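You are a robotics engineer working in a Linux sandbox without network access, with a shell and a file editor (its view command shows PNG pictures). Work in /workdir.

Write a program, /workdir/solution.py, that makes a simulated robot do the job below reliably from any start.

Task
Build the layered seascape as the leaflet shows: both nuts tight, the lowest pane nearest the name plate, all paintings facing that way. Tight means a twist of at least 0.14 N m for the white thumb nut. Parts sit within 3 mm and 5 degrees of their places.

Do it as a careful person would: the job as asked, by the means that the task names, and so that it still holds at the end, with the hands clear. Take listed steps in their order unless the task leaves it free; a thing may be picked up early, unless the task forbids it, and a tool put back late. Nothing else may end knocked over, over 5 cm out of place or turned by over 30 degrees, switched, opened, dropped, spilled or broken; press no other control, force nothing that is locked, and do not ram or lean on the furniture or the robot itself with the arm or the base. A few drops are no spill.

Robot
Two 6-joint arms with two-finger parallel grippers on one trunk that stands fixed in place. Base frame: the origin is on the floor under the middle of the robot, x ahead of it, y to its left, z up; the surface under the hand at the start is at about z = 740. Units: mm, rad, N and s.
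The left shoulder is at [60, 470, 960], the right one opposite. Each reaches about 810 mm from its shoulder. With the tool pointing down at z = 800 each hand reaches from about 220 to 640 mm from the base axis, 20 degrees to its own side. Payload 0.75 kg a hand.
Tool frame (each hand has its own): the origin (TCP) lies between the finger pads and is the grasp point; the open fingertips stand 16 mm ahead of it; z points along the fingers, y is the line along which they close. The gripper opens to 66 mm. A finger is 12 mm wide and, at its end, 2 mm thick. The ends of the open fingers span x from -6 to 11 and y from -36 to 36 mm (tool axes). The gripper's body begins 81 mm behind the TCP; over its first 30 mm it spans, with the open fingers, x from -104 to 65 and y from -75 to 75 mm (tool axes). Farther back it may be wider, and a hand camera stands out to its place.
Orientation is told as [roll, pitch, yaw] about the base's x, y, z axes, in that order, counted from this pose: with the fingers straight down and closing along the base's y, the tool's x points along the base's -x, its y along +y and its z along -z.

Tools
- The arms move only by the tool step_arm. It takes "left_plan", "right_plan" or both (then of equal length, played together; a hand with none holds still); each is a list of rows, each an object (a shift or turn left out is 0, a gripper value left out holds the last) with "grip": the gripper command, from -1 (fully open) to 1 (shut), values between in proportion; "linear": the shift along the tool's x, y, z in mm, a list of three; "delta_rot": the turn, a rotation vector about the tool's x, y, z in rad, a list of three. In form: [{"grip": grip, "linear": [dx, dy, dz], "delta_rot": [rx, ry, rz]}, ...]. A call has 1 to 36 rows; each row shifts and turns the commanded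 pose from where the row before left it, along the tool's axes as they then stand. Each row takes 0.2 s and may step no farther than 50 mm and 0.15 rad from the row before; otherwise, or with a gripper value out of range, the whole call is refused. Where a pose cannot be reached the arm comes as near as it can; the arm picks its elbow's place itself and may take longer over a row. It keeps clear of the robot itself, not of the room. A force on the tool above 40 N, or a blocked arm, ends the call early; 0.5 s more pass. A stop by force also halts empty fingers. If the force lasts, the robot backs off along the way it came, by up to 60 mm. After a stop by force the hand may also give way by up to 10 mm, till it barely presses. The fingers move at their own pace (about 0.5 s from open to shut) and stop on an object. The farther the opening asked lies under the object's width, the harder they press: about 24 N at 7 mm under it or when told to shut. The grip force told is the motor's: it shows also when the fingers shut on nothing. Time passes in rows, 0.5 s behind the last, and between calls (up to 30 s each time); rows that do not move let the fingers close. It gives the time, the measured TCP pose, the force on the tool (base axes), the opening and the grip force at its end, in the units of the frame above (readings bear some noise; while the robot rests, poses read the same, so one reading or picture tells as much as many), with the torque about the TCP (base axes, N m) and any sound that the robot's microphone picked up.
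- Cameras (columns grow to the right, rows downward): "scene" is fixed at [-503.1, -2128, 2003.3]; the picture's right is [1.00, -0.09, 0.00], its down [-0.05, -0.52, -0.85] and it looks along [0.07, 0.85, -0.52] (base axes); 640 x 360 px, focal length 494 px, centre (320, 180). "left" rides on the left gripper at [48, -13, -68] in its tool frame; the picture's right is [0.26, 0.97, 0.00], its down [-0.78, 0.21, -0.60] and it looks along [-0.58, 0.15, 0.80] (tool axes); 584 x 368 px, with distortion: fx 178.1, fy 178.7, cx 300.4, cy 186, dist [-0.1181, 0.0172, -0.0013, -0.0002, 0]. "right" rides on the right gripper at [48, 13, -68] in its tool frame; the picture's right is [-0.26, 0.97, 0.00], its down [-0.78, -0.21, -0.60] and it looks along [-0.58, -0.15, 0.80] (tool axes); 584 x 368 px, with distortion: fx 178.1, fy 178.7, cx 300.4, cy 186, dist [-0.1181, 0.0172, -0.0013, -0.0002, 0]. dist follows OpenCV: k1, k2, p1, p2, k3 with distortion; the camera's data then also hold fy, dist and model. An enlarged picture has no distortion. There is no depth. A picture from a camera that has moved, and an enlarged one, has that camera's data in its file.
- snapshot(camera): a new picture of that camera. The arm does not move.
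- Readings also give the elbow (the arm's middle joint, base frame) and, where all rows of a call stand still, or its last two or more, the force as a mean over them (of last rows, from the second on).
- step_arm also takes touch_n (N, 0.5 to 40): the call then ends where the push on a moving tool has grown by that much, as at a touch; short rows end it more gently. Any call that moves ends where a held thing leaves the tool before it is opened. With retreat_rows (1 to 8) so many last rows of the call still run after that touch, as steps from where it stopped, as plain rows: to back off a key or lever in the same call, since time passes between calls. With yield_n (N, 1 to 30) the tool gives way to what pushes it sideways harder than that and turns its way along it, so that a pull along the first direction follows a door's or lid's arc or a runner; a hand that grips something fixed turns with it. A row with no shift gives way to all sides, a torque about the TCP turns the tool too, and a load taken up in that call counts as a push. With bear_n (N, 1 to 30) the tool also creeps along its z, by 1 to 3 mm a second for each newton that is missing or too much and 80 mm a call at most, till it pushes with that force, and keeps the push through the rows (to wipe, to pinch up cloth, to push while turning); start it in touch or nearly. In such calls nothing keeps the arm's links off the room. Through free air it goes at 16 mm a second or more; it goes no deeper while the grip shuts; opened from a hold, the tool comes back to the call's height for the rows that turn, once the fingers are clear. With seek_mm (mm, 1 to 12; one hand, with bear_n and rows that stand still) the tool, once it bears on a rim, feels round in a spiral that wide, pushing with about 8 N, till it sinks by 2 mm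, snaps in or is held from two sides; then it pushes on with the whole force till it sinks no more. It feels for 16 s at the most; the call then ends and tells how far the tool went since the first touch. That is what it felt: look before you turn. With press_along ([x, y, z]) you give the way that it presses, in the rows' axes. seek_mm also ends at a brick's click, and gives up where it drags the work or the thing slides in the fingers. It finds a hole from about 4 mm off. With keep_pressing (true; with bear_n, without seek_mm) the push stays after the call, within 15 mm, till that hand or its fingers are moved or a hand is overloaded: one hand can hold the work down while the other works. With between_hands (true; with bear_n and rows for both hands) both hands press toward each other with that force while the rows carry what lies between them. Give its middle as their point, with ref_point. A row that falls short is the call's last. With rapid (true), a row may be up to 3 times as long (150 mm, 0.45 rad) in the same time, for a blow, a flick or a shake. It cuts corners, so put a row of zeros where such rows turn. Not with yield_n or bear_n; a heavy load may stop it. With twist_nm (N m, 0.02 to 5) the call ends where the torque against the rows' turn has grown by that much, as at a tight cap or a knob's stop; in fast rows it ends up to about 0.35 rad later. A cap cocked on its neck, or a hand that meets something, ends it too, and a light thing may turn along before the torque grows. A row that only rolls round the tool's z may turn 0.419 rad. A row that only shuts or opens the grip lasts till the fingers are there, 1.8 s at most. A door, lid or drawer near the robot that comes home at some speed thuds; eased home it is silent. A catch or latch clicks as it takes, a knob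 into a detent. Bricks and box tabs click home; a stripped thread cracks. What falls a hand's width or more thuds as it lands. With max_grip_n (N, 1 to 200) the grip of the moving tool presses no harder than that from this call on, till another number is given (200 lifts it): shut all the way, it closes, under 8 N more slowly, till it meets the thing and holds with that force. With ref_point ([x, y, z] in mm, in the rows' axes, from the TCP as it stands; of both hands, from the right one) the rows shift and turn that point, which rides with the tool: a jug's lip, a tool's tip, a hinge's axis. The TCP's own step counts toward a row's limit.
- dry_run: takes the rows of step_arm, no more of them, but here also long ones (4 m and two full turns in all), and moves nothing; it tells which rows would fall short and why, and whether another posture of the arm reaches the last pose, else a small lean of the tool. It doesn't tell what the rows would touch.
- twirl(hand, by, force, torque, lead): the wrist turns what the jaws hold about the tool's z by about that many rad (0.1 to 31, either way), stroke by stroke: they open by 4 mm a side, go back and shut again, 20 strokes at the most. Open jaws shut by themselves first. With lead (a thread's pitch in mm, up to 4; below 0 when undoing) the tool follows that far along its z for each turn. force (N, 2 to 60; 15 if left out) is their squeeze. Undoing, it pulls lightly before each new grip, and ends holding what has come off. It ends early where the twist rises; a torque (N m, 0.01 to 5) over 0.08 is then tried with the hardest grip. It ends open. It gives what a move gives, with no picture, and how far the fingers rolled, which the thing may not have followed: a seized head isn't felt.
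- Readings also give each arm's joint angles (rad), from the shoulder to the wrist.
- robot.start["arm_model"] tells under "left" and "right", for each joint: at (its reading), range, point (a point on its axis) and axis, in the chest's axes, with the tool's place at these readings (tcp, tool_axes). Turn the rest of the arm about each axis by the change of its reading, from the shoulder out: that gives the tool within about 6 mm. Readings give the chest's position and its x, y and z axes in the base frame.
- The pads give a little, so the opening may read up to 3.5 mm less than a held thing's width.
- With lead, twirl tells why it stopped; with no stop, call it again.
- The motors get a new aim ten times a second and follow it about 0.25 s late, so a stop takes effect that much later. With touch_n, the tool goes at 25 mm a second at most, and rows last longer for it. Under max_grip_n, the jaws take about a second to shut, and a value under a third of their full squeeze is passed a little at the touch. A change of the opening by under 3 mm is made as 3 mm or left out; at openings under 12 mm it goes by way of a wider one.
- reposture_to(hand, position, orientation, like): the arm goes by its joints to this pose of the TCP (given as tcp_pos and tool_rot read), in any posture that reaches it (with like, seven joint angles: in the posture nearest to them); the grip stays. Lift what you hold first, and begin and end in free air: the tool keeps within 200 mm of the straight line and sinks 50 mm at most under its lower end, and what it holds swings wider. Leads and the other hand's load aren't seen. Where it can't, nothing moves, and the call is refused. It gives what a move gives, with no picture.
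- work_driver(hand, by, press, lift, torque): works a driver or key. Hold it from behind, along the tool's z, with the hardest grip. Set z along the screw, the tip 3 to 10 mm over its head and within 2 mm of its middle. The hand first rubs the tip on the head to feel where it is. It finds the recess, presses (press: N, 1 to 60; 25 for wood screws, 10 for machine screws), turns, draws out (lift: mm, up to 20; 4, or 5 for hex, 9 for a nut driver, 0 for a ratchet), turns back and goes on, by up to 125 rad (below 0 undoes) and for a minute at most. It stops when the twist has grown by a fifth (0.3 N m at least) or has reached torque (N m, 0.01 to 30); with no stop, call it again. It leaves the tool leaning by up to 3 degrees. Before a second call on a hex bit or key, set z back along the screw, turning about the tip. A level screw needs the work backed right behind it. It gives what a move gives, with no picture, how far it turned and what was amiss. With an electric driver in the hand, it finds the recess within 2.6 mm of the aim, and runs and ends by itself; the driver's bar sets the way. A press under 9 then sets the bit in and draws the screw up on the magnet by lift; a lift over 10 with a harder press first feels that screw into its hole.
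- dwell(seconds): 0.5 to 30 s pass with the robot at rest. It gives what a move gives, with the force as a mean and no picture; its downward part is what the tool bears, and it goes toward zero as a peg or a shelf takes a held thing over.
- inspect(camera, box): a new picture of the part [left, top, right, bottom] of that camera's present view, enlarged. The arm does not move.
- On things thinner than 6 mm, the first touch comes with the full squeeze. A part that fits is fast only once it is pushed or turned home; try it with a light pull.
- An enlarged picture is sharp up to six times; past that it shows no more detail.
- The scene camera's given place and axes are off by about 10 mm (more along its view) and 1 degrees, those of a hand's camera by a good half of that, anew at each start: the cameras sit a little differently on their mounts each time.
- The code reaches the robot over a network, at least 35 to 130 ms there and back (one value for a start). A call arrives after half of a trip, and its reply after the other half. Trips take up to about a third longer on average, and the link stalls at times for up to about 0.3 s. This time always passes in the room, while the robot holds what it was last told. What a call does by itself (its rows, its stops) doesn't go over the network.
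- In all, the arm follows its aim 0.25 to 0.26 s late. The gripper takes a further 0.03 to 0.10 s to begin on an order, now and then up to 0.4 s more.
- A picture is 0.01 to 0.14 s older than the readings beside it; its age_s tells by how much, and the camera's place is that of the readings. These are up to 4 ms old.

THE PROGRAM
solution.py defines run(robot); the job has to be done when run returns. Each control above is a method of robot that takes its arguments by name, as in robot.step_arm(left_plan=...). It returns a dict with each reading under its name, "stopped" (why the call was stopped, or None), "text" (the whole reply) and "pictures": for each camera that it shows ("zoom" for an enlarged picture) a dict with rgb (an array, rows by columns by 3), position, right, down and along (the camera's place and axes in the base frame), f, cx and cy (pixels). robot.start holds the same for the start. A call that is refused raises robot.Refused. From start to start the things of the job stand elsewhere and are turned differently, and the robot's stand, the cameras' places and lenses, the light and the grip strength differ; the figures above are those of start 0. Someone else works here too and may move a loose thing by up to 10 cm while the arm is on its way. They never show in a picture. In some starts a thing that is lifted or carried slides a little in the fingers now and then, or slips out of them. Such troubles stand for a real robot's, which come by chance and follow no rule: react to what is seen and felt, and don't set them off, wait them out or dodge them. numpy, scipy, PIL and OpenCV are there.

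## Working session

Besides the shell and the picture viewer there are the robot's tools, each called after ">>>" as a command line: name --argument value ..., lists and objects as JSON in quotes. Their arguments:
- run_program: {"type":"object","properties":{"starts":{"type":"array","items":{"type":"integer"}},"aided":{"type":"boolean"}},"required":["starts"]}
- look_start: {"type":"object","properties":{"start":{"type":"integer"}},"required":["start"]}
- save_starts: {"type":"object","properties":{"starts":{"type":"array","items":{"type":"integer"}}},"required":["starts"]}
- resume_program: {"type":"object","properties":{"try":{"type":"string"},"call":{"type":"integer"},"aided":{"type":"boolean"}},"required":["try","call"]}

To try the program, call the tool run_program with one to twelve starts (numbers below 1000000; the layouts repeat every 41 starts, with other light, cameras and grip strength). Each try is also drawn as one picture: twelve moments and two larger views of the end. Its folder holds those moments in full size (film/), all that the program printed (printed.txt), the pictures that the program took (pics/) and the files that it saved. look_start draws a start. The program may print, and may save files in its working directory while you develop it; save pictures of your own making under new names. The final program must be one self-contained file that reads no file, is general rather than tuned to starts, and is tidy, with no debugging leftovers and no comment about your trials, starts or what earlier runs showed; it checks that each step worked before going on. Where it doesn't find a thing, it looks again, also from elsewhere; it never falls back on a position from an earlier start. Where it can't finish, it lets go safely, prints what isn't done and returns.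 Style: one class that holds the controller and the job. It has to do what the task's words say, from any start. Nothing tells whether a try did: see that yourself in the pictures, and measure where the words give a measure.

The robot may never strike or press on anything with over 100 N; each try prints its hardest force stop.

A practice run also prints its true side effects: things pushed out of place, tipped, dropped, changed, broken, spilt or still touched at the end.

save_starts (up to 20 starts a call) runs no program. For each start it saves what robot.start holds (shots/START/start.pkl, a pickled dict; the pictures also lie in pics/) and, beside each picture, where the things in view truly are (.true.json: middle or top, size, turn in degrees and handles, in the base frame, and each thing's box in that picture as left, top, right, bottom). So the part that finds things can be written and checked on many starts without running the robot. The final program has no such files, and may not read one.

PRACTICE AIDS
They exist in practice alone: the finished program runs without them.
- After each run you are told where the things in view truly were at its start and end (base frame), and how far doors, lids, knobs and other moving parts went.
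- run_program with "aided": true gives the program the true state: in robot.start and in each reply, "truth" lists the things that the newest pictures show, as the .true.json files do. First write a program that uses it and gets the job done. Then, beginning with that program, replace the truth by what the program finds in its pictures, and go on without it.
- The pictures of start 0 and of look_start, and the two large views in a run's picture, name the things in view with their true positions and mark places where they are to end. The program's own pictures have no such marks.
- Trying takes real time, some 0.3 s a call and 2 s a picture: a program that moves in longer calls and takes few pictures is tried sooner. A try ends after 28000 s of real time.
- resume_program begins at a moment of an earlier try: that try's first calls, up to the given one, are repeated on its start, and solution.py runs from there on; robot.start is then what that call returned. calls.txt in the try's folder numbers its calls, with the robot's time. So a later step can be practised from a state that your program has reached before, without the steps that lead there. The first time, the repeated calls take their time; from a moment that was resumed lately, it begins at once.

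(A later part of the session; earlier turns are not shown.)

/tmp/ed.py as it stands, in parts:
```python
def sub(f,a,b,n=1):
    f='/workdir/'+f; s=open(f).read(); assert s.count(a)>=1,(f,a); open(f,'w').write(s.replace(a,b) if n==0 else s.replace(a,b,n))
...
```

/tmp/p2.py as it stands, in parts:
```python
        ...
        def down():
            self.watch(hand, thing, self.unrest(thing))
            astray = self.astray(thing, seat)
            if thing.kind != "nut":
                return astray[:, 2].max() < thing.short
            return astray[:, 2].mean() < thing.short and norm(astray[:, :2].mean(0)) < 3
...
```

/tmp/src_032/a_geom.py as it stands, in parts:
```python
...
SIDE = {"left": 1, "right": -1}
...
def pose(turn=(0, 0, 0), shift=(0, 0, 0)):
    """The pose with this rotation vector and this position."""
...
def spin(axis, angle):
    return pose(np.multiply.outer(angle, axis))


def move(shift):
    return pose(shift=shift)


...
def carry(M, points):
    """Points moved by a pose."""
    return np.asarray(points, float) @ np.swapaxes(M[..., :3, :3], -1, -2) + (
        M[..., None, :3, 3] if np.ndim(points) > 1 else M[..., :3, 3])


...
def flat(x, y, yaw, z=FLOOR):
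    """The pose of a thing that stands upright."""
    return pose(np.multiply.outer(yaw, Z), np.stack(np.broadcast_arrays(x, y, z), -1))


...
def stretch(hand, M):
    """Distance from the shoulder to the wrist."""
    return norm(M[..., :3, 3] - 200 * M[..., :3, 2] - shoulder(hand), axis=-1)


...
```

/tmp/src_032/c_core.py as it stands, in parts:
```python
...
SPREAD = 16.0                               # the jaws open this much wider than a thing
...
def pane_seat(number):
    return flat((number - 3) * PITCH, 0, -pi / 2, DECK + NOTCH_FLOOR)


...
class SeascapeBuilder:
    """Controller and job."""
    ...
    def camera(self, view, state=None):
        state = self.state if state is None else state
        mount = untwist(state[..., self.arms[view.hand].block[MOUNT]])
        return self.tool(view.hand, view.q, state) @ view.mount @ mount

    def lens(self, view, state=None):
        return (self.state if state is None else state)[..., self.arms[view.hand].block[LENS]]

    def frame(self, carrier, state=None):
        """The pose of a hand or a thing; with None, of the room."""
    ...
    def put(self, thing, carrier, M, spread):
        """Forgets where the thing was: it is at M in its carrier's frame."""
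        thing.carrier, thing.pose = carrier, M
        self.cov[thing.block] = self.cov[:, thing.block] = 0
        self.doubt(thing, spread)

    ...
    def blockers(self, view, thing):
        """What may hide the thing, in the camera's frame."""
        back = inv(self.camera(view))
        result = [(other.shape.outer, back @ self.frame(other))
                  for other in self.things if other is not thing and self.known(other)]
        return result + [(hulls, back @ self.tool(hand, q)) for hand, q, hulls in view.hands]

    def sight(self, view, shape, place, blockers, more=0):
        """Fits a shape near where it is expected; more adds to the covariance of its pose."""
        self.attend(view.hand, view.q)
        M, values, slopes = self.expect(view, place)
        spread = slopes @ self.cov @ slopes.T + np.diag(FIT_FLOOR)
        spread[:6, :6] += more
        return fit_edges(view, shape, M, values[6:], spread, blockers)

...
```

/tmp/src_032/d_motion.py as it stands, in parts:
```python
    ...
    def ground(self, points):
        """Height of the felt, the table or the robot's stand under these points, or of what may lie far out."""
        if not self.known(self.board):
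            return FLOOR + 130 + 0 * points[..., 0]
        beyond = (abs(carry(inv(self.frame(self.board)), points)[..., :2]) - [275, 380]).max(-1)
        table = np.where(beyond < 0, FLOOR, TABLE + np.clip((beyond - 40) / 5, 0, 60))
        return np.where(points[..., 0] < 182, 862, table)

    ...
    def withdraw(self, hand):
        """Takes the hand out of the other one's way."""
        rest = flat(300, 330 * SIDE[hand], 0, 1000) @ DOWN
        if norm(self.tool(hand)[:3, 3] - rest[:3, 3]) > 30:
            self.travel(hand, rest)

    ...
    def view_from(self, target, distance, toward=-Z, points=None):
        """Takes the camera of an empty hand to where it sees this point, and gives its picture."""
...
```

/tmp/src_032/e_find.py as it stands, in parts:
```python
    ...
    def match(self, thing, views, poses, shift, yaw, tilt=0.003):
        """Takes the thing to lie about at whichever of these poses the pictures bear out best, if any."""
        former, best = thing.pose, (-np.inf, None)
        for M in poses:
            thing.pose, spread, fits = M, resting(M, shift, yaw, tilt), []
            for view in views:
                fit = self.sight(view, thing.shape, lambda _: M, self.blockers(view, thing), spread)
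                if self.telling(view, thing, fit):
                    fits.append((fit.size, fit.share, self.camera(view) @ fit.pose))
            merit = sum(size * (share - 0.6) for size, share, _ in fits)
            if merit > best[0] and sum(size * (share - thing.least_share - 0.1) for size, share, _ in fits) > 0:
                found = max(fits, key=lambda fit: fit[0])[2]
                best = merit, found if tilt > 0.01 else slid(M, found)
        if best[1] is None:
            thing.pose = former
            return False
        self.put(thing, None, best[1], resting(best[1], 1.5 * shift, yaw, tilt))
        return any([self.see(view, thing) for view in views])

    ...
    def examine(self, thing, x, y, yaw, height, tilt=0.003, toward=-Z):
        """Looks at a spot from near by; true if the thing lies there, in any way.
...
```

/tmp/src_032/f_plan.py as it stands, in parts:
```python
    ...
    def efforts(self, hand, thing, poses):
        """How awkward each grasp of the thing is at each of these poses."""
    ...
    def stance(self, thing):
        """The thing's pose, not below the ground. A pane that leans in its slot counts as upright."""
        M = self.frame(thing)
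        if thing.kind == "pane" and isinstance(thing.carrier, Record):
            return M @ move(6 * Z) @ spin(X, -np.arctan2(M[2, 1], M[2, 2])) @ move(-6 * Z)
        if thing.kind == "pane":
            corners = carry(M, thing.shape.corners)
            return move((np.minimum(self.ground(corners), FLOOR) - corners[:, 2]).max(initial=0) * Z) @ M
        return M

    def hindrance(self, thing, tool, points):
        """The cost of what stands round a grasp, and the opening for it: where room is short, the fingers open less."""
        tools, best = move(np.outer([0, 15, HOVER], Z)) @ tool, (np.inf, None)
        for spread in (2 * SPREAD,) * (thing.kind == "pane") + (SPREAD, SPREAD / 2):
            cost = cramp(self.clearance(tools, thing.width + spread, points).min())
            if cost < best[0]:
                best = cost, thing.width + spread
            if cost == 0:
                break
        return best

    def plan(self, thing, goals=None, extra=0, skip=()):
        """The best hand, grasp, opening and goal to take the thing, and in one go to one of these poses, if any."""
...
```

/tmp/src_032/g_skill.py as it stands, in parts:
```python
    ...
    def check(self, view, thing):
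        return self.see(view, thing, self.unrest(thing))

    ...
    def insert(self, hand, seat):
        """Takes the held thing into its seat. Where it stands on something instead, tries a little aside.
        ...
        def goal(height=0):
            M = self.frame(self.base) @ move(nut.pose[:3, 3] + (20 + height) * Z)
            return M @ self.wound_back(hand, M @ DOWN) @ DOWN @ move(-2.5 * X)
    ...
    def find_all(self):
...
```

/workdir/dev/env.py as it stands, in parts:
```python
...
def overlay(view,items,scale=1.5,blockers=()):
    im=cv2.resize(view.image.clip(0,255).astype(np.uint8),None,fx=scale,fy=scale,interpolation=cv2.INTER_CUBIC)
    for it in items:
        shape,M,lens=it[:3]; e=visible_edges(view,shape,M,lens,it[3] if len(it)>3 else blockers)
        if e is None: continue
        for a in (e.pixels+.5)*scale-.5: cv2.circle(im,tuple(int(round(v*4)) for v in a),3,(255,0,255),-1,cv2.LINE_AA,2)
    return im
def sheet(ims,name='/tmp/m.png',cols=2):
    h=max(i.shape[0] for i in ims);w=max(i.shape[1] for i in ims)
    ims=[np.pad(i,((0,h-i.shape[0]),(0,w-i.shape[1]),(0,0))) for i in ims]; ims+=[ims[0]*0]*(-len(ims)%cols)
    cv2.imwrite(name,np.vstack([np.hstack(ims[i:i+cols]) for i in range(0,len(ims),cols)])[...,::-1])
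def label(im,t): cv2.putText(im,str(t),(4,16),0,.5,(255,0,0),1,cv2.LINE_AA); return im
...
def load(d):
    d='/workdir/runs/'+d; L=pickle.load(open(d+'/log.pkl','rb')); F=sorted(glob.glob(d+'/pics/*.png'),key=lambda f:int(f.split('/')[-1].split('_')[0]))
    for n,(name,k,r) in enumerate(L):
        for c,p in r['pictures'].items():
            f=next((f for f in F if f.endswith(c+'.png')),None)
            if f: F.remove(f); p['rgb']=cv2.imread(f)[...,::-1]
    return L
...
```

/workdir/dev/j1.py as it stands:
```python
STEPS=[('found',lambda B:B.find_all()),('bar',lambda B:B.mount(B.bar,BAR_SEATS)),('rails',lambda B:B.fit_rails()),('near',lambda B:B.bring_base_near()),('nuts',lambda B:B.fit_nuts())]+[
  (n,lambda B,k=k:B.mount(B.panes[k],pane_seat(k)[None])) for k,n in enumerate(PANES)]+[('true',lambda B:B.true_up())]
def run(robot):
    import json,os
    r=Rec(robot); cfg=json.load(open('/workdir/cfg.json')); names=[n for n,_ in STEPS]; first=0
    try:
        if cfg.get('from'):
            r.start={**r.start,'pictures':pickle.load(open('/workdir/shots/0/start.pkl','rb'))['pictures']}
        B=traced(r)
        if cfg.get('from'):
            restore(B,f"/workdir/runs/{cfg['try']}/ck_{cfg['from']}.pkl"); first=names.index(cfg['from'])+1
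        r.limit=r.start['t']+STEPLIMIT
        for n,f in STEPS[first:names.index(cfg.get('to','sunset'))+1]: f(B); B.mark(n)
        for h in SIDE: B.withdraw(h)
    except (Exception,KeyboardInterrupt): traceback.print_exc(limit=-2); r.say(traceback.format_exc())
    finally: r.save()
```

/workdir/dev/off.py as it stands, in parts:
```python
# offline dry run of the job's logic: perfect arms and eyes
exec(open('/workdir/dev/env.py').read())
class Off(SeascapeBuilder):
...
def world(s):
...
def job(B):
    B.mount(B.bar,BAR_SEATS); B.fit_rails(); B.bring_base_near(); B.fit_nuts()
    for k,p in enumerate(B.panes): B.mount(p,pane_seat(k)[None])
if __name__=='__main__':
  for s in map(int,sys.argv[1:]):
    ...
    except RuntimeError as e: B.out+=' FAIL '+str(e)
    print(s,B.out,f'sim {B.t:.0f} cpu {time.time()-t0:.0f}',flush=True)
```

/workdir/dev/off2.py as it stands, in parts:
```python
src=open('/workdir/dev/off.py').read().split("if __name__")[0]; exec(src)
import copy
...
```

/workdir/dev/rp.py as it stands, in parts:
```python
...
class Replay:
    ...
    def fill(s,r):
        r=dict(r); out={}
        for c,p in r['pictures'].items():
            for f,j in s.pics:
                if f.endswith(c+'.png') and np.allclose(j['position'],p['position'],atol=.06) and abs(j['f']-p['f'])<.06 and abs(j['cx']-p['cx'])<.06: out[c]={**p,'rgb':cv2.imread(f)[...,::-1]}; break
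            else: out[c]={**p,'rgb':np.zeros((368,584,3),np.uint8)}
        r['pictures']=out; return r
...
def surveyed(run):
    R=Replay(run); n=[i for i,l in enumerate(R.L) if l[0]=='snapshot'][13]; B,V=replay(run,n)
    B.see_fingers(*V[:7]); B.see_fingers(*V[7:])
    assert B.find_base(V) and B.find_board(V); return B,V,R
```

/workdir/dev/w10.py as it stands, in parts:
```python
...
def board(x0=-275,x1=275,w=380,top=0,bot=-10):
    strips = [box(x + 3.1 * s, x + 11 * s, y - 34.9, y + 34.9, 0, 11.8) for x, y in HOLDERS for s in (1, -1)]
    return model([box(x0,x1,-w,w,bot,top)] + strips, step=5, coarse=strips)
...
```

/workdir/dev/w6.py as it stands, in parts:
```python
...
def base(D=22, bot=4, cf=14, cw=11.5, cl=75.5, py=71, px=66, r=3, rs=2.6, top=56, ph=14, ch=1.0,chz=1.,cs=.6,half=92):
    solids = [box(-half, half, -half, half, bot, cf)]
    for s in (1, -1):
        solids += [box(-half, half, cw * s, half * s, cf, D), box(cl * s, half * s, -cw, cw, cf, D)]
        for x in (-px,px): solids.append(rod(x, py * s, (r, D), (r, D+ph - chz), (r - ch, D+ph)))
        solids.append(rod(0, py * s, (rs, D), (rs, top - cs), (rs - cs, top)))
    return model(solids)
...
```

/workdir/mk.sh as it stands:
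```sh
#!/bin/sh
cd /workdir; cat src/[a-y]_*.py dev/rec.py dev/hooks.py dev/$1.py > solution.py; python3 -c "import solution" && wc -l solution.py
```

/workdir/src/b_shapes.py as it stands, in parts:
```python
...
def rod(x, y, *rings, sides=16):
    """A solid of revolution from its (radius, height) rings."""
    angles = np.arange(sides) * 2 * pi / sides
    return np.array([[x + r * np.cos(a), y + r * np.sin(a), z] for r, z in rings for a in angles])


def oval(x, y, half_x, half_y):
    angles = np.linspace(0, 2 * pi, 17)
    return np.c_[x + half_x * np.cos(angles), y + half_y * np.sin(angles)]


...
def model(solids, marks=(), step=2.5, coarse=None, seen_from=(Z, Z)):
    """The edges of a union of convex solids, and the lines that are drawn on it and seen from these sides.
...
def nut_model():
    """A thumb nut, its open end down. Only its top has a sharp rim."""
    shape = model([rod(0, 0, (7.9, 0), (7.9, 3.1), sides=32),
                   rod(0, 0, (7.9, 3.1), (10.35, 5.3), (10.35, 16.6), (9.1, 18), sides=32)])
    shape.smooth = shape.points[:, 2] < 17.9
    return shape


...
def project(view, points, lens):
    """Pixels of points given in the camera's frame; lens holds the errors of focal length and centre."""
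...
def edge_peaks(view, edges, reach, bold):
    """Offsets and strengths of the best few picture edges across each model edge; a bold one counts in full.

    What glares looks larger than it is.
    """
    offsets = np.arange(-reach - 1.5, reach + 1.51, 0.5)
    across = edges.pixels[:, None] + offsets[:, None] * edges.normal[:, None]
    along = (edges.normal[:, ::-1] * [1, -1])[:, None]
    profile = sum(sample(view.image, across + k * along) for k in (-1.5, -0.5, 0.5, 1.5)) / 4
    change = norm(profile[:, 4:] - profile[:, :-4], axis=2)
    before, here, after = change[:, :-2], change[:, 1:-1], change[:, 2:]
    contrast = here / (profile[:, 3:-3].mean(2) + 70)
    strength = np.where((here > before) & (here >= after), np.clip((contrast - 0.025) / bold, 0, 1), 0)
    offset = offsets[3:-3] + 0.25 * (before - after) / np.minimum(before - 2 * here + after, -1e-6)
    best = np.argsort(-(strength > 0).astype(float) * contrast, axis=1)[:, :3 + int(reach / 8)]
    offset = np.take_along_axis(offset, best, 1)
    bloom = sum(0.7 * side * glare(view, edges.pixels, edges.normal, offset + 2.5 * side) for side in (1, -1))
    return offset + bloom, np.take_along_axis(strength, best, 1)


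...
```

```bash
cd /workdir && cat dev/env.py; cat > /tmp/t18.py <<'E'
exec(open('/workdir/dev/env.py').read())
import glob
FRESH=None
def case(f):
    global FRESH
    d,k,v,spot,reply,truth=pickle.load(open(f,'rb'))
    if FRESH is None: FRESH=SeascapeBuilder(Record(start=pickle.load(open('/workdir/shots/0/start.pkl','rb'))))
    B=SeascapeBuilder.__new__(SeascapeBuilder); B.__dict__.update(d); B.reply=reply
    for t,n in zip(B.things,FRESH.things): t.__dict__.update({a:b for a,b in vars(n).items() if a not in('pose','carrier')})
    t=B.things[k]; tr=[x for x in truth or [] if x['name'].split()[-1]==t.kind and norm(np.subtract(x['centre'][:2],spot[:2]))<25]
    B.view_from=lambda *a,**k:v
    return B,t,v,spot[:4],tr
if __name__=='__main__':
    kinds=sys.argv[1].split(',')
    for f in sorted(glob.glob('/tmp/ex/*'))[int(sys.argv[2])::int(sys.argv[3])]:
        B,t,v,spot,tr=case(f)
        if t.kind not in kinds: continue
        log=[]; sight=B.sight; match=B.match
        def s(*a,**k):
            x=sight(*a,**k); M=t.pose
            if x is not None and len(a)==5 and cur[0]<2: log[-1].append((round(np.arctan2(M[2,1],M[2,2])/(pi/2))%4,x.share,x.size))
            return x
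        def m(th,vs,P,sh,*a,**k):
            cur[0]=0 if sh>2 else 2
            if sh>2: log.append([])
            n=len(log[-1])+len(P); o=match(th,vs,P,sh,*a,**k); del log[-1][n if sh>2 else 999:]; return o
        cur=[0]; B.sight,B.match=s,m; t.pose=None; ok=B.examine(t,*spot)
        r=round(np.arctan2(t.pose[2,1],t.pose[2,2])/(pi/2))%4 if ok else '-'
        txt=' | '.join(' '.join('%.2f/%d'%max([(a,b) for q,a,b in L if q==roll] or [(0,0)]) for roll in range(3)) for L in log)
        print(f[8:-4],t.kind,'TRUE' if tr else 'none',ok,r,txt,'%.1f'%norm(carry(t.pose,t.shape.middle)[:2]-tr[0]['centre'][:2]) if ok and tr else '',flush=True)
E
export OMP_NUM_THREADS=1; (python3 /tmp/t18.py bar,nut 0 2 > /tmp/a.txt 2>&1 & python3 /tmp/t18.py bar,nut 1 2 > /tmp/b.txt 2>&1; wait); sort -k2,3 -k6 /tmp/a.txt /tmp/b.txt > /tmp/r0.txt; grep bar /tmp/r0.txt | head -12; grep "nut TRUE" /tmp/r0.txt | head -22; grep "nut none" /tmp/r0.txt | tail -5;  grep TRUE /tmp/r0.txt | grep -v "True 0"
```

```text
import glob,pickle,time,json,sys,os
exec(''.join(open(f).read() for f in sorted(glob.glob('/workdir/src/[a-y]_*.py'))))
np.set_printoptions(suppress=True,linewidth=190,precision=2)
def overlay(view,items,scale=1.5,blockers=()):
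    im=cv2.resize(view.image.clip(0,255).astype(np.uint8),None,fx=scale,fy=scale,interpolation=cv2.INTER_CUBIC)
    for it in items:
        shape,M,lens=it[:3]; e=visible_edges(view,shape,M,lens,it[3] if len(it)>3 else blockers)
        if e is None: continue
        for a in (e.pixels+.5)*scale-.5: cv2.circle(im,tuple(int(round(v*4)) for v in a),3,(255,0,255),-1,cv2.LINE_AA,2)
    return im
def sheet(ims,name='/tmp/m.png',cols=2):
    h=max(i.shape[0] for i in ims);w=max(i.shape[1] for i in ims)
    ims=[np.pad(i,((0,h-i.shape[0]),(0,w-i.shape[1]),(0,0))) for i in ims]; ims+=[ims[0]*0]*(-len(ims)%cols)
    cv2.imwrite(name,np.vstack([np.hstack(ims[i:i+cols]) for i in range(0,len(ims),cols)])[...,::-1])
def label(im,t): cv2.putText(im,str(t),(4,16),0,.5,(255,0,0),1,cv2.LINE_AA); return im
def pp(M):
    t=twist(M); return f"({t[3]:.1f},{t[4]:.1f},{t[5]:.1f}|{degrees(t[0]):.1f},{degrees(t[1]):.1f},{degrees(t[2]):.1f})"
def load(d):
    d='/workdir/runs/'+d; L=pickle.load(open(d+'/log.pkl','rb')); F=sorted(glob.glob(d+'/pics/*.png'),key=lambda f:int(f.split('/')[-1].split('_')[0]))
    for n,(name,k,r) in enumerate(L):
        for c,p in r['pictures'].items():
            f=next((f for f in F if f.endswith(c+'.png')),None)
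            if f: F.remove(f); p['rgb']=cv2.imread(f)[...,::-1]
    return L
def truths(L):
    T={}
    for n,k,r in L:
        for t in r.get('truth') or []: T[(t['name'],tuple(t['centre']))]=t
    return list(T.values())
def views_of(L):
    B=SeascapeBuilder(Record(start=L[0][2])); V=[]
    for n,(name,k,r) in enumerate(L):
        if 'left_tcp_pos' in r:
            B.reply=r
            for h,a in B.arms.items(): a.q=backward(h,reading_pose(r,h))
        for c,p in r['pictures'].items():
            if c!='scene' and k.get('camera')!='scene': v=B.view_of(k.get('camera',c),p); v.n=n; V.append(v)
    return B,V
031_start357_036 bar TRUE True 0 0.80/154 0.66/136 0.89/97 | 0.81/154 0.50/95 0.89/97 1.5
029_start260_036 bar TRUE True 0 0.85/161 0.54/102 0.93/103 | 0.85/161 0.54/102 0.93/103 4.0
029_start268_036 bar TRUE True 0 0.85/162 0.59/103 0.93/105 | 0.85/162 0.58/104 0.93/105 3.8
029_start267_036 bar TRUE True 0 0.87/159 0.55/98 0.92/99 | 0.87/159 0.53/99 0.92/100 6.5
029_start249_036 bar TRUE True 0 0.88/162 0.52/125 0.93/102 | 0.88/162 0.51/124 0.93/102 4.3
031_start333_036 bar TRUE True 0 0.88/163 0.50/124 0.93/104 | 0.88/163 0.46/125 0.93/104 1.9
029_start247_036 bar TRUE True 0 0.88/163 0.53/103 0.93/105 | 0.88/163 0.53/103 0.93/106 4.3
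026_start199_036 bar TRUE True 0 0.89/167 0.57/106 0.95/107 | 0.89/167 0.55/106 0.95/107 3.6
030_start298_036 bar TRUE True 0 0.90/161 0.56/122 0.96/101 | 0.90/161 0.49/123 0.96/101 6.2
031_start367_036 bar TRUE True 0 0.91/161 0.56/102 0.94/103 | 0.91/161 0.58/102 0.94/104 6.3
030_start293_036 bar TRUE True 0 0.91/161 0.58/98 0.95/101 | 0.91/161 0.51/99 0.96/101 2.1
031_start346_036 bar TRUE True 0 0.92/153 0.57/147 0.96/97 | 0.92/153 0.51/97 0.96/96 4.0
031_start366_042 nut TRUE True 3 0.51/60 0.89/40 0.50/51 | 0.51/60 0.90/40 0.54/50 4.3
031_start346_043 nut TRUE False - 0.63/62 0.46/32 0.47/58 
031_start346_047 nut TRUE False - 0.63/62 0.48/34 0.46/58 
031_start333_044 nut TRUE True 2 0.66/56 0.55/33 0.73/43 | 0.66/56 0.52/33 0.74/43 2.9
033_start410_045 nut TRUE True 0 0.71/53 0.45/33 0.53/55 | 0.72/53 0.47/33 0.50/56 4.5
033_start410_062 nut TRUE True 0 0.72/28 0.67/14 0.61/19 | 0.73/29 0.67/14 0.61/20 0.5
031_start357_044 nut TRUE True 0 0.73/54 0.52/34 0.48/58 | 0.77/53 0.59/34 0.46/58 1.7
030_start303_044 nut TRUE True 0 0.73/54 0.57/36 0.60/43 | 0.74/54 0.56/36 0.57/43 1.8
031_start338_043 nut TRUE True 0 0.76/56 0.56/30 0.60/43 | 0.76/56 0.53/30 0.59/43 5.4
029_start247_043 nut TRUE True 0 0.76/62 0.57/33 0.50/58 | 0.76/62 0.55/33 0.47/58 7.5
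030_start287_045 nut TRUE True 0 0.77/56 0.54/34 0.49/58 | 0.79/56 0.56/34 0.46/58 2.1
031_start333_042 nut TRUE True 0 0.77/60 0.55/41 0.55/51 | 0.78/60 0.54/41 0.52/51 1.4
030_start293_045 nut TRUE True 0 0.77/61 0.54/32 0.54/53 | 0.77/61 0.52/32 0.50/52 3.7
030_start293_043 nut TRUE True 0 0.77/62 0.52/32 0.53/52 | 0.77/62 0.52/32 0.48/52 3.3
029_start262_042 nut TRUE True 0 0.78/61 0.56/32 0.56/50 | 0.78/61 0.55/32 0.54/50 2.1
031_start347_042 nut TRUE True 0 0.78/63 0.49/32 0.52/53 | 0.78/62 0.47/32 0.48/52 5.0
031_start332_043 nut TRUE True 0 0.79/62 0.53/33 0.49/58 | 0.80/62 0.53/33 0.45/58 2.8
030_start301_042 nut TRUE True 0 0.79/62 0.56/33 0.48/58 | 0.79/62 0.53/33 0.45/58 7.8
030_start308_042 nut TRUE True 0 0.80/62 0.50/32 0.51/54 | 0.80/62 0.50/33 0.46/55 6.2
029_start259_045 nut TRUE True 0 0.80/62 0.52/33 0.56/50 | 0.81/62 0.50/34 0.52/50 2.6
026_start205_043 nut TRUE True 0 0.81/57 0.51/32 0.50/58 | 0.83/57 0.51/32 0.45/58 2.4
030_start301_044 nut TRUE True 0 0.81/62 0.52/34 0.48/57 | 0.81/62 0.51/34 0.47/56 6.2
033_start410_047 nut none False - 0.16/54 0.24/28 0.15/42 
031_start346_053 nut none False - 0.16/76 0.27/39 0.16/47 
033_start410_060 nut none False - 0.17/64 0.49/33 0.17/49 
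033_start410_058 nut none False - 0.26/63 0.55/33 0.30/50 
031_start346_058 nut none False - 0.27/58 0.41/40 0.32/44 
031_start366_042 nut TRUE True 3 0.51/60 0.89/40 0.50/51 | 0.51/60 0.90/40 0.54/50 4.3
031_start346_043 nut TRUE False - 0.63/62 0.46/32 0.47/58 
031_start346_047 nut TRUE False - 0.63/62 0.48/34 0.46/58 
031_start333_044 nut TRUE True 2 0.66/56 0.55/33 0.73/43 | 0.66/56 0.52/33 0.74/43 2.9
```

```bash
cd /workdir && cat > /tmp/t19.py <<'E'
exec(open('/tmp/t18.py').read().split("if __name__")[0])
ims=[]
for n in sys.argv[1:]:
    B,t,v,spot,tr=case(f'/tmp/ex/{n}.pkl'); t.pose=None; t.least_share=0.4; ok=B.examine(t,*spot)
    M=inv(B.camera(v))@t.pose; z=4; c=project(v,carry(M,t.shape.middle),B.lens(v))*z; x,y=(c-200).astype(int).clip(0)
    ims+=[cv2.resize(v.image.astype(np.uint8),None,fx=z,fy=z,interpolation=cv2.INTER_CUBIC)[y:y+400,x:x+400],overlay(v,[(t.shape,M,B.lens(v),B.blockers(v,t))],z)[y:y+400,x:x+400]]
sheet(ims,cols=4)
E
python3 /tmp/t19.py 031_start346_043 031_start333_044 031_start357_036 031_start366_042
```

```text
(no output)
```

View /tmp/m.png

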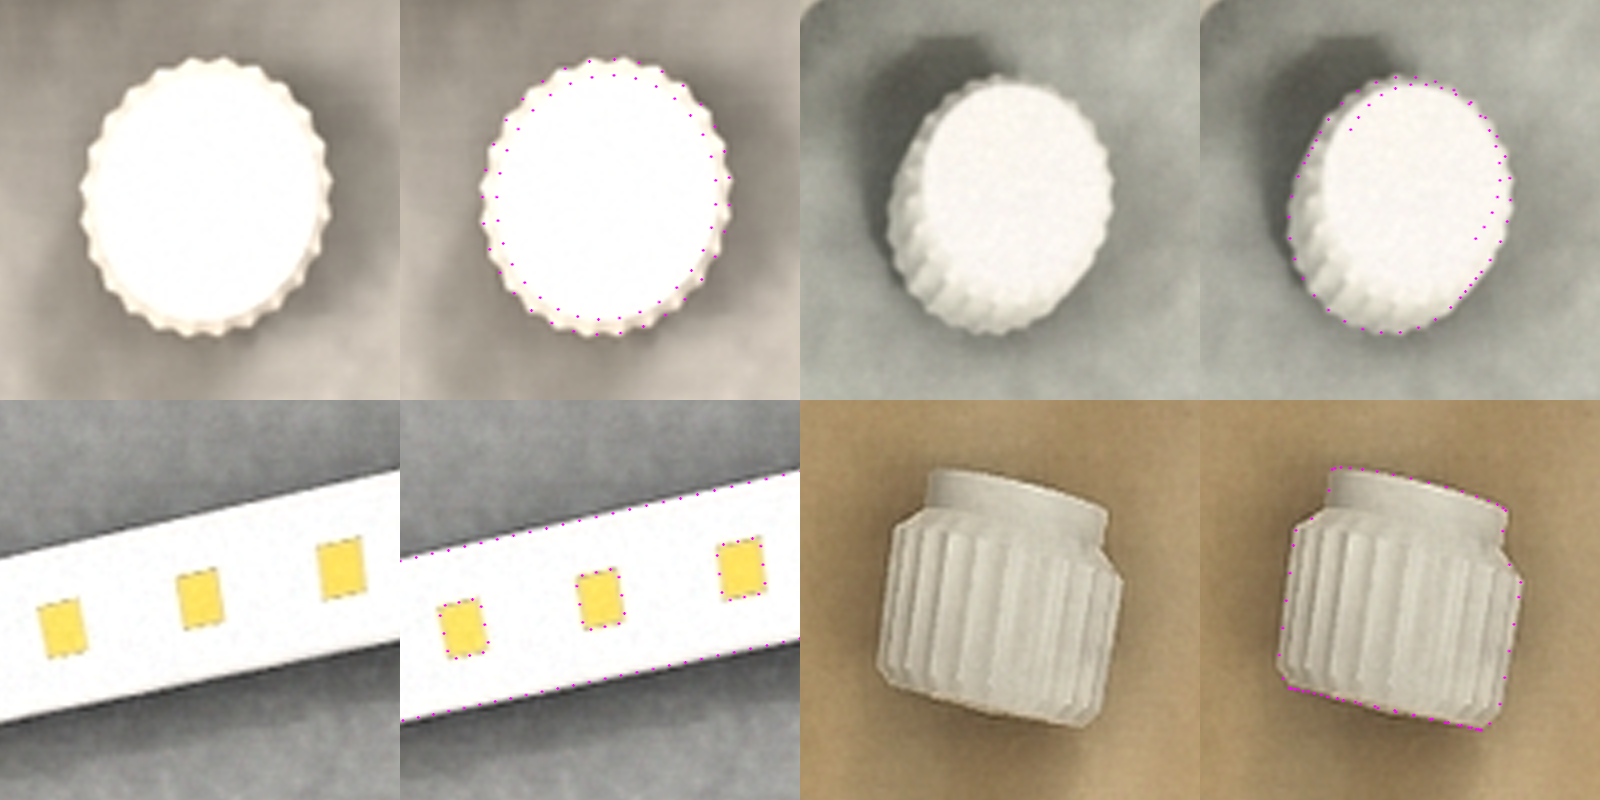

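```bash
cd /workdir && grep -n "PICK nut\|SET_DOWN\|MARK" runs/031_start366/log.txt | head; grep -l "see nut" /dev/null; awk '/see nut/{print $1}' runs/031_start366/log.txt | uniq | head -12 | tr '\n' ' '; ls runs/031_start366/pics/*.png | wc -l; grep -h "see nut True" runs/03[01]_*/log.txt runs/02*/log.txt | grep -E "\|(-?1[5-8][0-9]\.[0-9]|-?1[0-9][0-9]\.[0-9],-?1[0-9][0-9])[^|]*$" | cut -c1-150 | head -5; grep -n "see nut" runs/031_start333/log.txt | sed -n 1,6p | cut -c1-170
```

```text
129:46 MARK found t 97.0
179:67 MARK bar t 124.0
286:113 MARK rails t 199.7
294:113 PICK nut
307:121 SET_DOWN left
319:128 SET_DOWN -> None
354:140 MARK near t 253.7
359:140 PICK nut
517:214 PICK nut
663:292 MARK nuts t 526.5
42 44 116 123 128 144 151 153 158 165 214 218 148
178   see nut True 0.75/38/0.7 0.76/37/0.7 0.78/37/0.4 moved (-0.0,0.3,-0.4|0.2,-0.0,0.0) pose (2.9,-0.0,19.8|123.2,123.2,8.4)
157   see nut True 0.69/34/1.1 0.70/34/0.9 0.71/34/0.6 moved (0.1,-0.6,0.2|0.1,0.0,0.0) pose (-4.2,0.0,17.5|109.3,109.3,31.2)
161   see nut True 0.65/28/1.5 0.67/28/1.0 0.69/28/0.7 moved (0.9,0.1,-1.0|-0.0,0.0,0.0) pose (-5.1,-0.0,19.1|172.8,0.0,50.2)
253   see nut True 0.83/33/2.1 0.83/33/1.1 0.83/34/0.4 moved (-0.0,-1.7,1.2|0.0,-0.0,0.0) pose (1.7,-0.0,19.7|-127.0,-127.0,0.6)
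255   see nut True 0.84/34/0.4 0.84/34/0.1 0.84/34/0.1 moved (-0.0,0.1,0.0|0.0,0.0,0.0) pose (1.8,-0.0,19.7|-127.0,-127.0,0.6)
105:42   see nut True 0.78/63/0.8 moved (-0.0,0.0,-0.9|0.1,0.1,0.1) pose (342.7,211.7,750.1|-0.0,0.0,0.1)
108:42   see nut True 0.78/63/0.4 moved (-0.0,0.0,-0.3|0.0,0.0,0.0) pose (342.8,211.6,750.1|-0.0,0.0,0.2)
116:44   see nut True 0.73/44/0.4 moved (0.0,-0.0,-0.5|0.0,0.1,-0.6) pose (707.3,-218.3,768.2|180.0,2.3,-0.0)
119:44   see nut True 0.74/44/0.3 moved (-0.0,-0.0,-0.3|0.0,0.0,-0.1) pose (707.1,-218.4,768.2|180.0,2.5,-0.0)
```

```bash
cd /workdir && python3 - <<'E'
exec(open('/workdir/dev/rp.py').read())
ims=[]
for run,ns in (('031_start366',(116,123)),):
    R=Replay(run)
    for n in ns:
        p=list(R.fill(R.L[n][2])['pictures'].values())[0]['rgb']; ims.append(cv2.resize(p[60:260,170:430],None,fx=3,fy=3,interpolation=cv2.INTER_CUBIC))
sheet(ims,cols=2)
E
ls shots | head -50 | tr '\n' ' '; ls pics | head
```

```text
0 1 10 11 12 13 14 15 16 17 18 19 2 20 21 22 23 24 25 26 27 28 29 3 30 31 32 33 34 35 36 37 38 39 4 5 6 7 8 9 m.png
m2.png
m3.png
```

View /tmp/m.png

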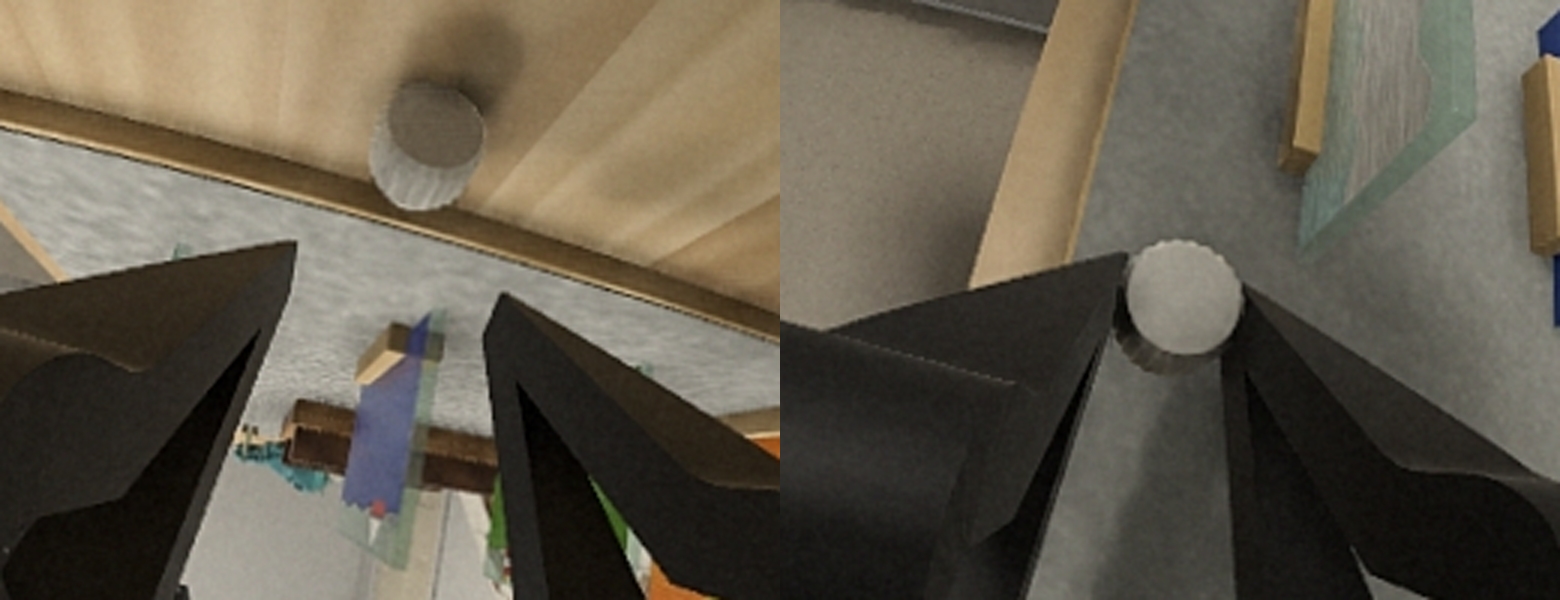

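```bash
cd /workdir && python3 - <<'E'
exec(open('/workdir/dev/rp.py').read())
B,V,R=surveyed('031_start366'); ims=[]
import glob
d,k,v,spot,reply,truth=pickle.load(open('/tmp/ex/031_start366_042.pkl','rb')); 
print([l for l in open('/workdir/runs/031_start366/log.txt') if l.startswith('42   see nut')][-1])
for v in V[:7]+V[7:9]:
    c=project(v,carry(inv(B.camera(v)),(386,379,750)),B.lens(v)); x,y=(c-20).astype(int)
    if 0<x<540 and 0<y<320: ims.append(label(cv2.resize(v.image[y:y+40,x:x+40].astype(np.uint8),None,fx=7,fy=7,interpolation=cv2.INTER_CUBIC),B.camera(v)[:3,3].round()))
sheet(ims,cols=4)
E
```

```text
42   see nut True 0.90/40/0.3 moved (0.0,-0.0,0.0|-0.1,0.0,0.0) pose (382.2,369.8,750.5|-90.0,-2.4,2.4)
```

View /tmp/m.png

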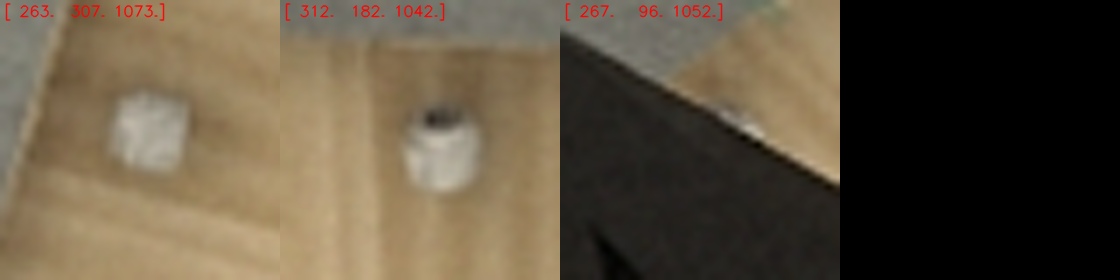

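```bash
cd /workdir && cat > /tmp/t20.py <<'E'
exec(open('/workdir/dev/off.py').read().split("if __name__")[0])
B=world(24)
B.put(B.base,None,flat(437,13,radians(8)),0); B.bar.pose=None
for t in B.rails+B.nuts: t.pose=None
for k,p in enumerate(B.panes[:6]): B.put(p,B.base,pane_seat(k),0)
p=B.panes[6]; b0=B.board.pose; goal=B.base.pose@pane_seat(6)[None]
for dx in (-4,0,2,4,6,8,10):
    B.board.pose=move(dx*X)@b0; pl=B.plan(p,goal); S=B.stance(p)
    a=B.efforts('left',p,S[None])[0]; g=B.efforts('left',p,goal)[0]
    print(dx,S[:3,3],'start ok',np.isfinite(a).sum(),'goal ok',np.isfinite(g).sum(),'both',np.isfinite(a+g).sum(),pl.cost, pl.cost<1e9 and (degrees(np.arccos(-pl.grasp[2,2])),stretch('left',S@pl.grasp),stretch('left',move(35*Z)@S@pl.grasp),stretch('left',goal[0]@pl.grasp)))
# farthest panes over all layouts
rows=[]
for s in range(40):
    B=world(s)
    for p in B.panes[4:]:
        S=B.stance(p); rows.append((min(stretch(h,move(35*Z)@S@p.grasps).min() for h in SIDE),s,p.name))
print([(round(a),s,n[:4]) for a,s,n in sorted(rows,reverse=True)[:22]])
E
python3 /tmp/t20.py
```

```text
-4 [648. 325. 750.] start ok 40 goal ok 52 both 40 5.155524186645536 (np.float64(39.99999999999999), np.float64(591.0292285550602), np.float64(595.5525113801352), np.float64(533.8610360749461))
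0 [652. 325. 750.] start ok 30 goal ok 52 both 30 6.353443083421073 (np.float64(39.99999999999999), np.float64(595.0088646452165), np.float64(599.5021216069098), np.float64(533.8610360749461))
2 [654. 325. 750.] start ok 24 goal ok 52 both 24 7.091664876465229 (np.float64(39.99999999999999), np.float64(596.9987847612334), np.float64(601.4771764673919), np.float64(533.8610360749461))
4 [656. 325. 750.] start ok 19 goal ok 52 both 19 8.101414241747868 (np.float64(48.00000000000001), np.float64(597.2544018819763), np.float64(600.5340464329038), np.float64(523.4171737550545))
6 [658. 325. 750.] start ok 2 goal ok 52 both 2 11.638731758174282 (np.float64(55.99999999999999), np.float64(598.5764245481629), np.float64(600.7860069050178), np.float64(511.6187565732802))
8 [660. 325. 750.] start ok 0 goal ok 52 both 0 inf False
10 [662. 325. 750.] start ok 0 goal ok 52 both 0 inf False
[(598, 4, 'suns'), (598, 10, 'suns'), (595, 39, 'suns'), (594, 24, 'suns'), (594, 12, 'suns'), (594, 0, 'suns'), (593, 35, 'suns'), (591, 37, 'suns'), (591, 26, 'suns'), (590, 36, 'suns'), (589, 32, 'suns'), (586, 5, 'suns'), (586, 1, 'suns'), (582, 32, 'hill'), (582, 14, 'suns'), (582, 15, 'suns'), (580, 13, 'suns'), (580, 5, 'hill'), (579, 1, 'hill'), (579, 6, 'hill'), (579, 7, 'suns'), (575, 15, 'hill')]
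```

```bash
cd /workdir && python3 - <<'E'
exec(open('/tmp/ed.py').read())
sub('src/f_plan.py','''        """The thing's pose, not below the ground. A pane that leans in its slot counts as upright."""
        M = self.frame(thing)
        if thing.kind == "pane" and isinstance(thing.carrier, Record):
            return M @ move(6 * Z) @ spin(X, -np.arctan2(M[2, 1], M[2, 2])) @ move(-6 * Z)
''','''        """The pose in which the thing is taken, not below the ground.

        A pane has play in its slot: it is taken upright, or at the end of the arm's reach, leaning toward the robot.
        """
        M = self.frame(thing)
        if thing.kind == "pane" and isinstance(thing.carrier, Record):
            lean = np.clip((M[0, 3] - 625) / 500, 0, 0.07) * np.sign(M[0, 1])
            return M @ move(6 * Z) @ spin(X, lean - np.arctan2(M[2, 1], M[2, 2])) @ move(-6 * Z)
''')
sub('src/f_plan.py','''        for spread in (2 * SPREAD,) * (thing.kind == "pane") + (SPREAD, SPREAD / 2):
''','''        for spread in SPREAD * np.array((3, 2, 1, 0.5) if thing.kind == "pane" else (1, 0.5)):
''')
sub('src/b_shapes.py','sum(0.7 * side * glare','sum(0.45 * side * glare')
sub('src/b_shapes.py','''    """A thumb nut, its open end down. Only its top has a sharp rim."""
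    shape = model([rod(0, 0, (7.9, 0), (7.9, 3.1), sides=32),
                   rod(0, 0, (7.9, 3.1), (10.35, 5.3), (10.35, 16.6), (9.1, 18), sides=32)])
    shape.smooth = shape.points[:, 2] < 17.9
''','''    """A thumb nut, its open end with the dark insert down. Only its top has a sharp rim, and that is faint."""
    shape = model([rod(0, 0, (7.9, 0), (7.9, 3.1), sides=32),
                   rod(0, 0, (7.9, 3.1), (10.35, 5.3), (10.35, 16.6), (9.1, 18), sides=32)],
                  [np.insert(oval(0, 0, 5.5, 5.5), 2, 0, 1)], seen_from=(-Z, -Z))
    rim = shape.points[:, 2] > 17.9
    shape.smooth = ~rim & (norm(shape.points[:, :2], axis=1) > 7)
    shape.along[rim] /= 2
''')
sub('src/e_find.py','size * (share - 0.6) for','size * (share - 0.5) for')
E
export OMP_NUM_THREADS=1; python3 /tmp/t20.py | head -7;  (python3 /tmp/t18.py bar,nut 0 2 > /tmp/a.txt 2>&1 & python3 /tmp/t18.py bar,nut 1 2 > /tmp/b.txt 2>&1; wait); sort -k2,3 -k6 /tmp/a.txt /tmp/b.txt > /tmp/r1.txt; grep bar /tmp/r1.txt | head -6;  grep "410.*bar" /tmp/r1.txt; grep "nut TRUE" /tmp/r1.txt | head -10; grep "nut none" /tmp/r1.txt | tail -3;  grep TRUE /tmp/r1.txt | grep -v "True 0"
```

```text
-4 [648.28 325.   750.01] start ok 65 goal ok 52 both 52 3.3003194494881374 (np.float64(31.99999999999999), np.float64(581.0068421069154), np.float64(586.6334713705505), np.float64(553.3611489945489))
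0 [652.32 325.   750.01] start ok 63 goal ok 52 both 52 3.737084357002753 (np.float64(31.99999999999999), np.float64(582.7319117570529), np.float64(588.3353679389127), np.float64(553.3611489945489))
2 [654.35 325.   750.01] start ok 61 goal ok 52 both 52 3.96554846949245 (np.float64(31.99999999999999), np.float64(583.5940004082422), np.float64(589.1855252591835), np.float64(553.3611489945489))
4 [656.37 325.   750.01] start ok 60 goal ok 52 both 52 4.20103402145939 (np.float64(31.99999999999999), np.float64(584.4558205264556), np.float64(590.0351852921655), np.float64(553.3611489945489))
6 [658.4  325.   750.01] start ok 58 goal ok 52 both 52 4.443804686999208 (np.float64(31.99999999999999), np.float64(585.3173939086382), np.float64(590.8843706634734), np.float64(553.3611489945489))
8 [660.42 325.   750.01] start ok 57 goal ok 52 both 52 4.694162125584963 (np.float64(31.99999999999999), np.float64(586.1787424384372), np.float64(591.7331040850685), np.float64(553.3611489945489))
10 [662.42 325.   750.01] start ok 54 goal ok 52 both 52 5.115479782401137 (np.float64(31.99999999999999), np.float64(588.1589917738281), np.float64(593.6948273211152), np.float64(553.3611489945489))
033_start410_036 bar TRUE True 0 0.85/161 0.47/120 0.90/104 | 0.85/161 0.45/120 0.91/104 1.3
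031_start357_036 bar TRUE True 0 0.90/154 0.67/136 0.96/97 | 0.91/154 0.64/137 0.96/97 1.2
029_start268_036 bar TRUE True 0 0.92/163 0.58/103 0.97/105 | 0.92/163 0.55/104 0.96/106 3.8
030_start308_036 bar TRUE True 0 0.93/157 0.56/95 0.92/98 | 0.94/157 0.50/96 0.93/98 5.6
029_start267_036 bar TRUE True 0 0.93/159 0.54/98 0.95/99 | 0.93/159 0.52/99 0.95/99 6.3
031_start352_036 bar TRUE True 0 0.94/156 0.40/138 0.93/98 | 0.95/156 0.38/139 0.93/99 2.8
033_start410_036 bar TRUE True 0 0.85/161 0.47/120 0.90/104 | 0.85/161 0.45/120 0.91/104 1.3
031_start366_042 nut TRUE True 1 0.52/46 0.90/31 0.44/67 | 0.50/46 0.90/31 0.48/66 4.4
031_start333_044 nut TRUE True 0 0.73/43 0.56/39 0.55/58 | 0.73/43 0.53/39 0.54/58 2.9
031_start346_043 nut TRUE True 0 0.73/47 0.50/28 0.37/74 | 0.74/47 0.44/29 0.35/74 4.4
031_start346_047 nut TRUE True 0 0.74/47 0.51/28 0.36/74 | 0.74/47 0.48/28 0.34/74 4.2
033_start410_062 nut TRUE True 0 0.76/21 0.65/11 0.39/30 | 0.77/22 0.63/11 0.36/32 0.5
033_start410_045 nut TRUE True 0 0.79/42 0.47/29 0.41/71 | 0.79/42 0.48/28 0.38/72 4.3
031_start338_043 nut TRUE True 0 0.80/43 0.58/26 0.44/59 | 0.80/43 0.56/31 0.42/58 5.4
030_start303_044 nut TRUE True 0 0.81/42 0.59/29 0.44/59 | 0.82/42 0.59/29 0.42/58 1.8
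031_start357_044 nut TRUE True 0 0.81/43 0.55/28 0.39/73 | 0.83/42 0.60/29 0.36/74 1.7
029_start247_043 nut TRUE True 0 0.81/47 0.56/28 0.39/74 | 0.81/47 0.56/28 0.37/74 7.5
031_start346_053 nut none False - 0.17/61 0.26/48 0.16/62 
033_start410_058 nut none False - 0.27/47 0.53/28 0.25/66 
031_start346_058 nut none False - 0.28/45 0.37/31 0.24/61 
031_start366_042 nut TRUE True 1 0.52/46 0.90/31 0.44/67 | 0.50/46 0.90/31 0.48/66 4.4
```

>>> save_starts --starts '[40]'

```text
shots/40: start.pkl, pics/000_scene.true.json, pics/000_right.true.json, pics/000_left.true.json
```

```bash
cd /workdir && export OMP_NUM_THREADS=1; (python3 /tmp/t18.py rail 0 2 > /tmp/a.txt 2>&1 & python3 /tmp/t18.py rail 1 2 > /tmp/b.txt 2>&1; wait); sort -k2,3 -k6 /tmp/a.txt /tmp/b.txt > /tmp/r2.txt; grep "rail TRUE" /tmp/r2.txt | head -6; grep "rail none" /tmp/r2.txt | tail -3;  grep TRUE /tmp/r2.txt | grep -v "True 0"; wc -l /tmp/r2.txt; awk '{print $NF}' /tmp/r2.txt | sort -n | tail -3
cat > /tmp/t21.py <<'E'
exec(open('/workdir/dev/off.py').read().split("if __name__")[0])
dx,dy=map(float,sys.argv[1:3])
for s in map(int,sys.argv[3:]):
    t0=time.time(); B=world(s)
    for t in B.things:
        if t.carrier is None and t.pose is not None: t.pose=move((dx,dy,0))@t.pose
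    for h in SIDE: B.withdraw(h)
    try: job(B)
    except RuntimeError as e: B.out+=' FAIL '+str(e)
    import re; print(s,re.sub(r' <[^>]*>','',B.out),f'sim {B.t:.0f}',flush=True)
E
```

```text
031_start338_041 rail TRUE True 0 0.68/313 0.34/113 0.65/114 | 0.68/313 0.34/113 0.65/114 4.5
031_start352_040 rail TRUE True 0 0.70/315 0.39/110 0.69/114 | 0.70/315 0.38/112 0.68/114 3.6
030_start308_040 rail TRUE True 0 0.70/322 0.39/117 0.68/119 | 0.70/322 0.39/117 0.68/119 6.9
030_start300_039 rail TRUE True 0 0.71/314 0.41/115 0.69/116 | 0.71/314 0.39/116 0.69/116 2.9
031_start347_040 rail TRUE True 0 0.71/393 0.60/238 0.73/184 | 0.71/393 0.60/236 0.73/184 6.2
030_start309_038 rail TRUE True 0 0.72/310 0.51/229 0.66/112 | 0.72/310 0.40/111 0.66/112 1.8
80 /tmp/r2.txt
8.1
8.4
9.7
```

```bash
cd /workdir && export OMP_NUM_THREADS=1; (timeout 570 python3 /tmp/t21.py 9 7 $(seq 0 40) > /tmp/s1.txt 2>&1 & timeout 570 python3 /tmp/t21.py 9 -7 $(seq 0 40) > /tmp/s2.txt 2>&1; wait); wc -l /tmp/s1.txt /tmp/s2.txt; grep -h 'FAIL\|!\|Error' /tmp/s1.txt /tmp/s2.txt | cut -c1-420
```

```text
   41 /tmp/s1.txt
   41 /tmp/s2.txt
   82 total
4  ligh:l6/48 !reach372[0.8 0.3 2.  1.7 0.2 1.3] rail:l0/16 rail:r1/32 home(432,6) base:l2/40 nut:r0/0 nut:l0/0 sand:r-0/8 surf:l-0/8 wave:r-0/16 boat:l-0/16 ligh:l0/24 hill:r2/32 suns:l6/40 sim 719
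10  ligh:l4/40 rail:l1/16 rail:r1/24 hill:r2/40 WAY nut:r19/40 !gap-4r@[ 650. -281.  835.]16/21>(357,-165) home(432,14) base:l2/40 nut:l0/0 nut:r0/0 sand:r-0/8 surf:l-0/8 wave:r-0/16 boat:l-0/16 ligh:l0/24 hill:r1/32 suns:l6/32 sim 765
```

```bash
cd /workdir && awk 'length>120{print FILENAME": "FNR}' src/*.py; python3 - <<'E'
s=open('/workdir/dev/j1.py').read()
s=s.replace("STEPS=[('found',lambda B:B.find_all())","""def peek(B):
    B.find_all()
    for n in B.nuts:
        if abs(n.pose[2,2])<.5:
            v=B.view_from(n.pose[:3,3],130,n.pose[:3,2]-.8*Z,carry(n.pose,n.shape.corners*2))
            if v is not None: B.check(v,n)
STEPS=[('found',peek)""")
open('/workdir/dev/j2.py','w').write(s)
E
echo '{"to":"true"}' > cfg.json; ./mk.sh j2
```

```text
2254 solution.py
```

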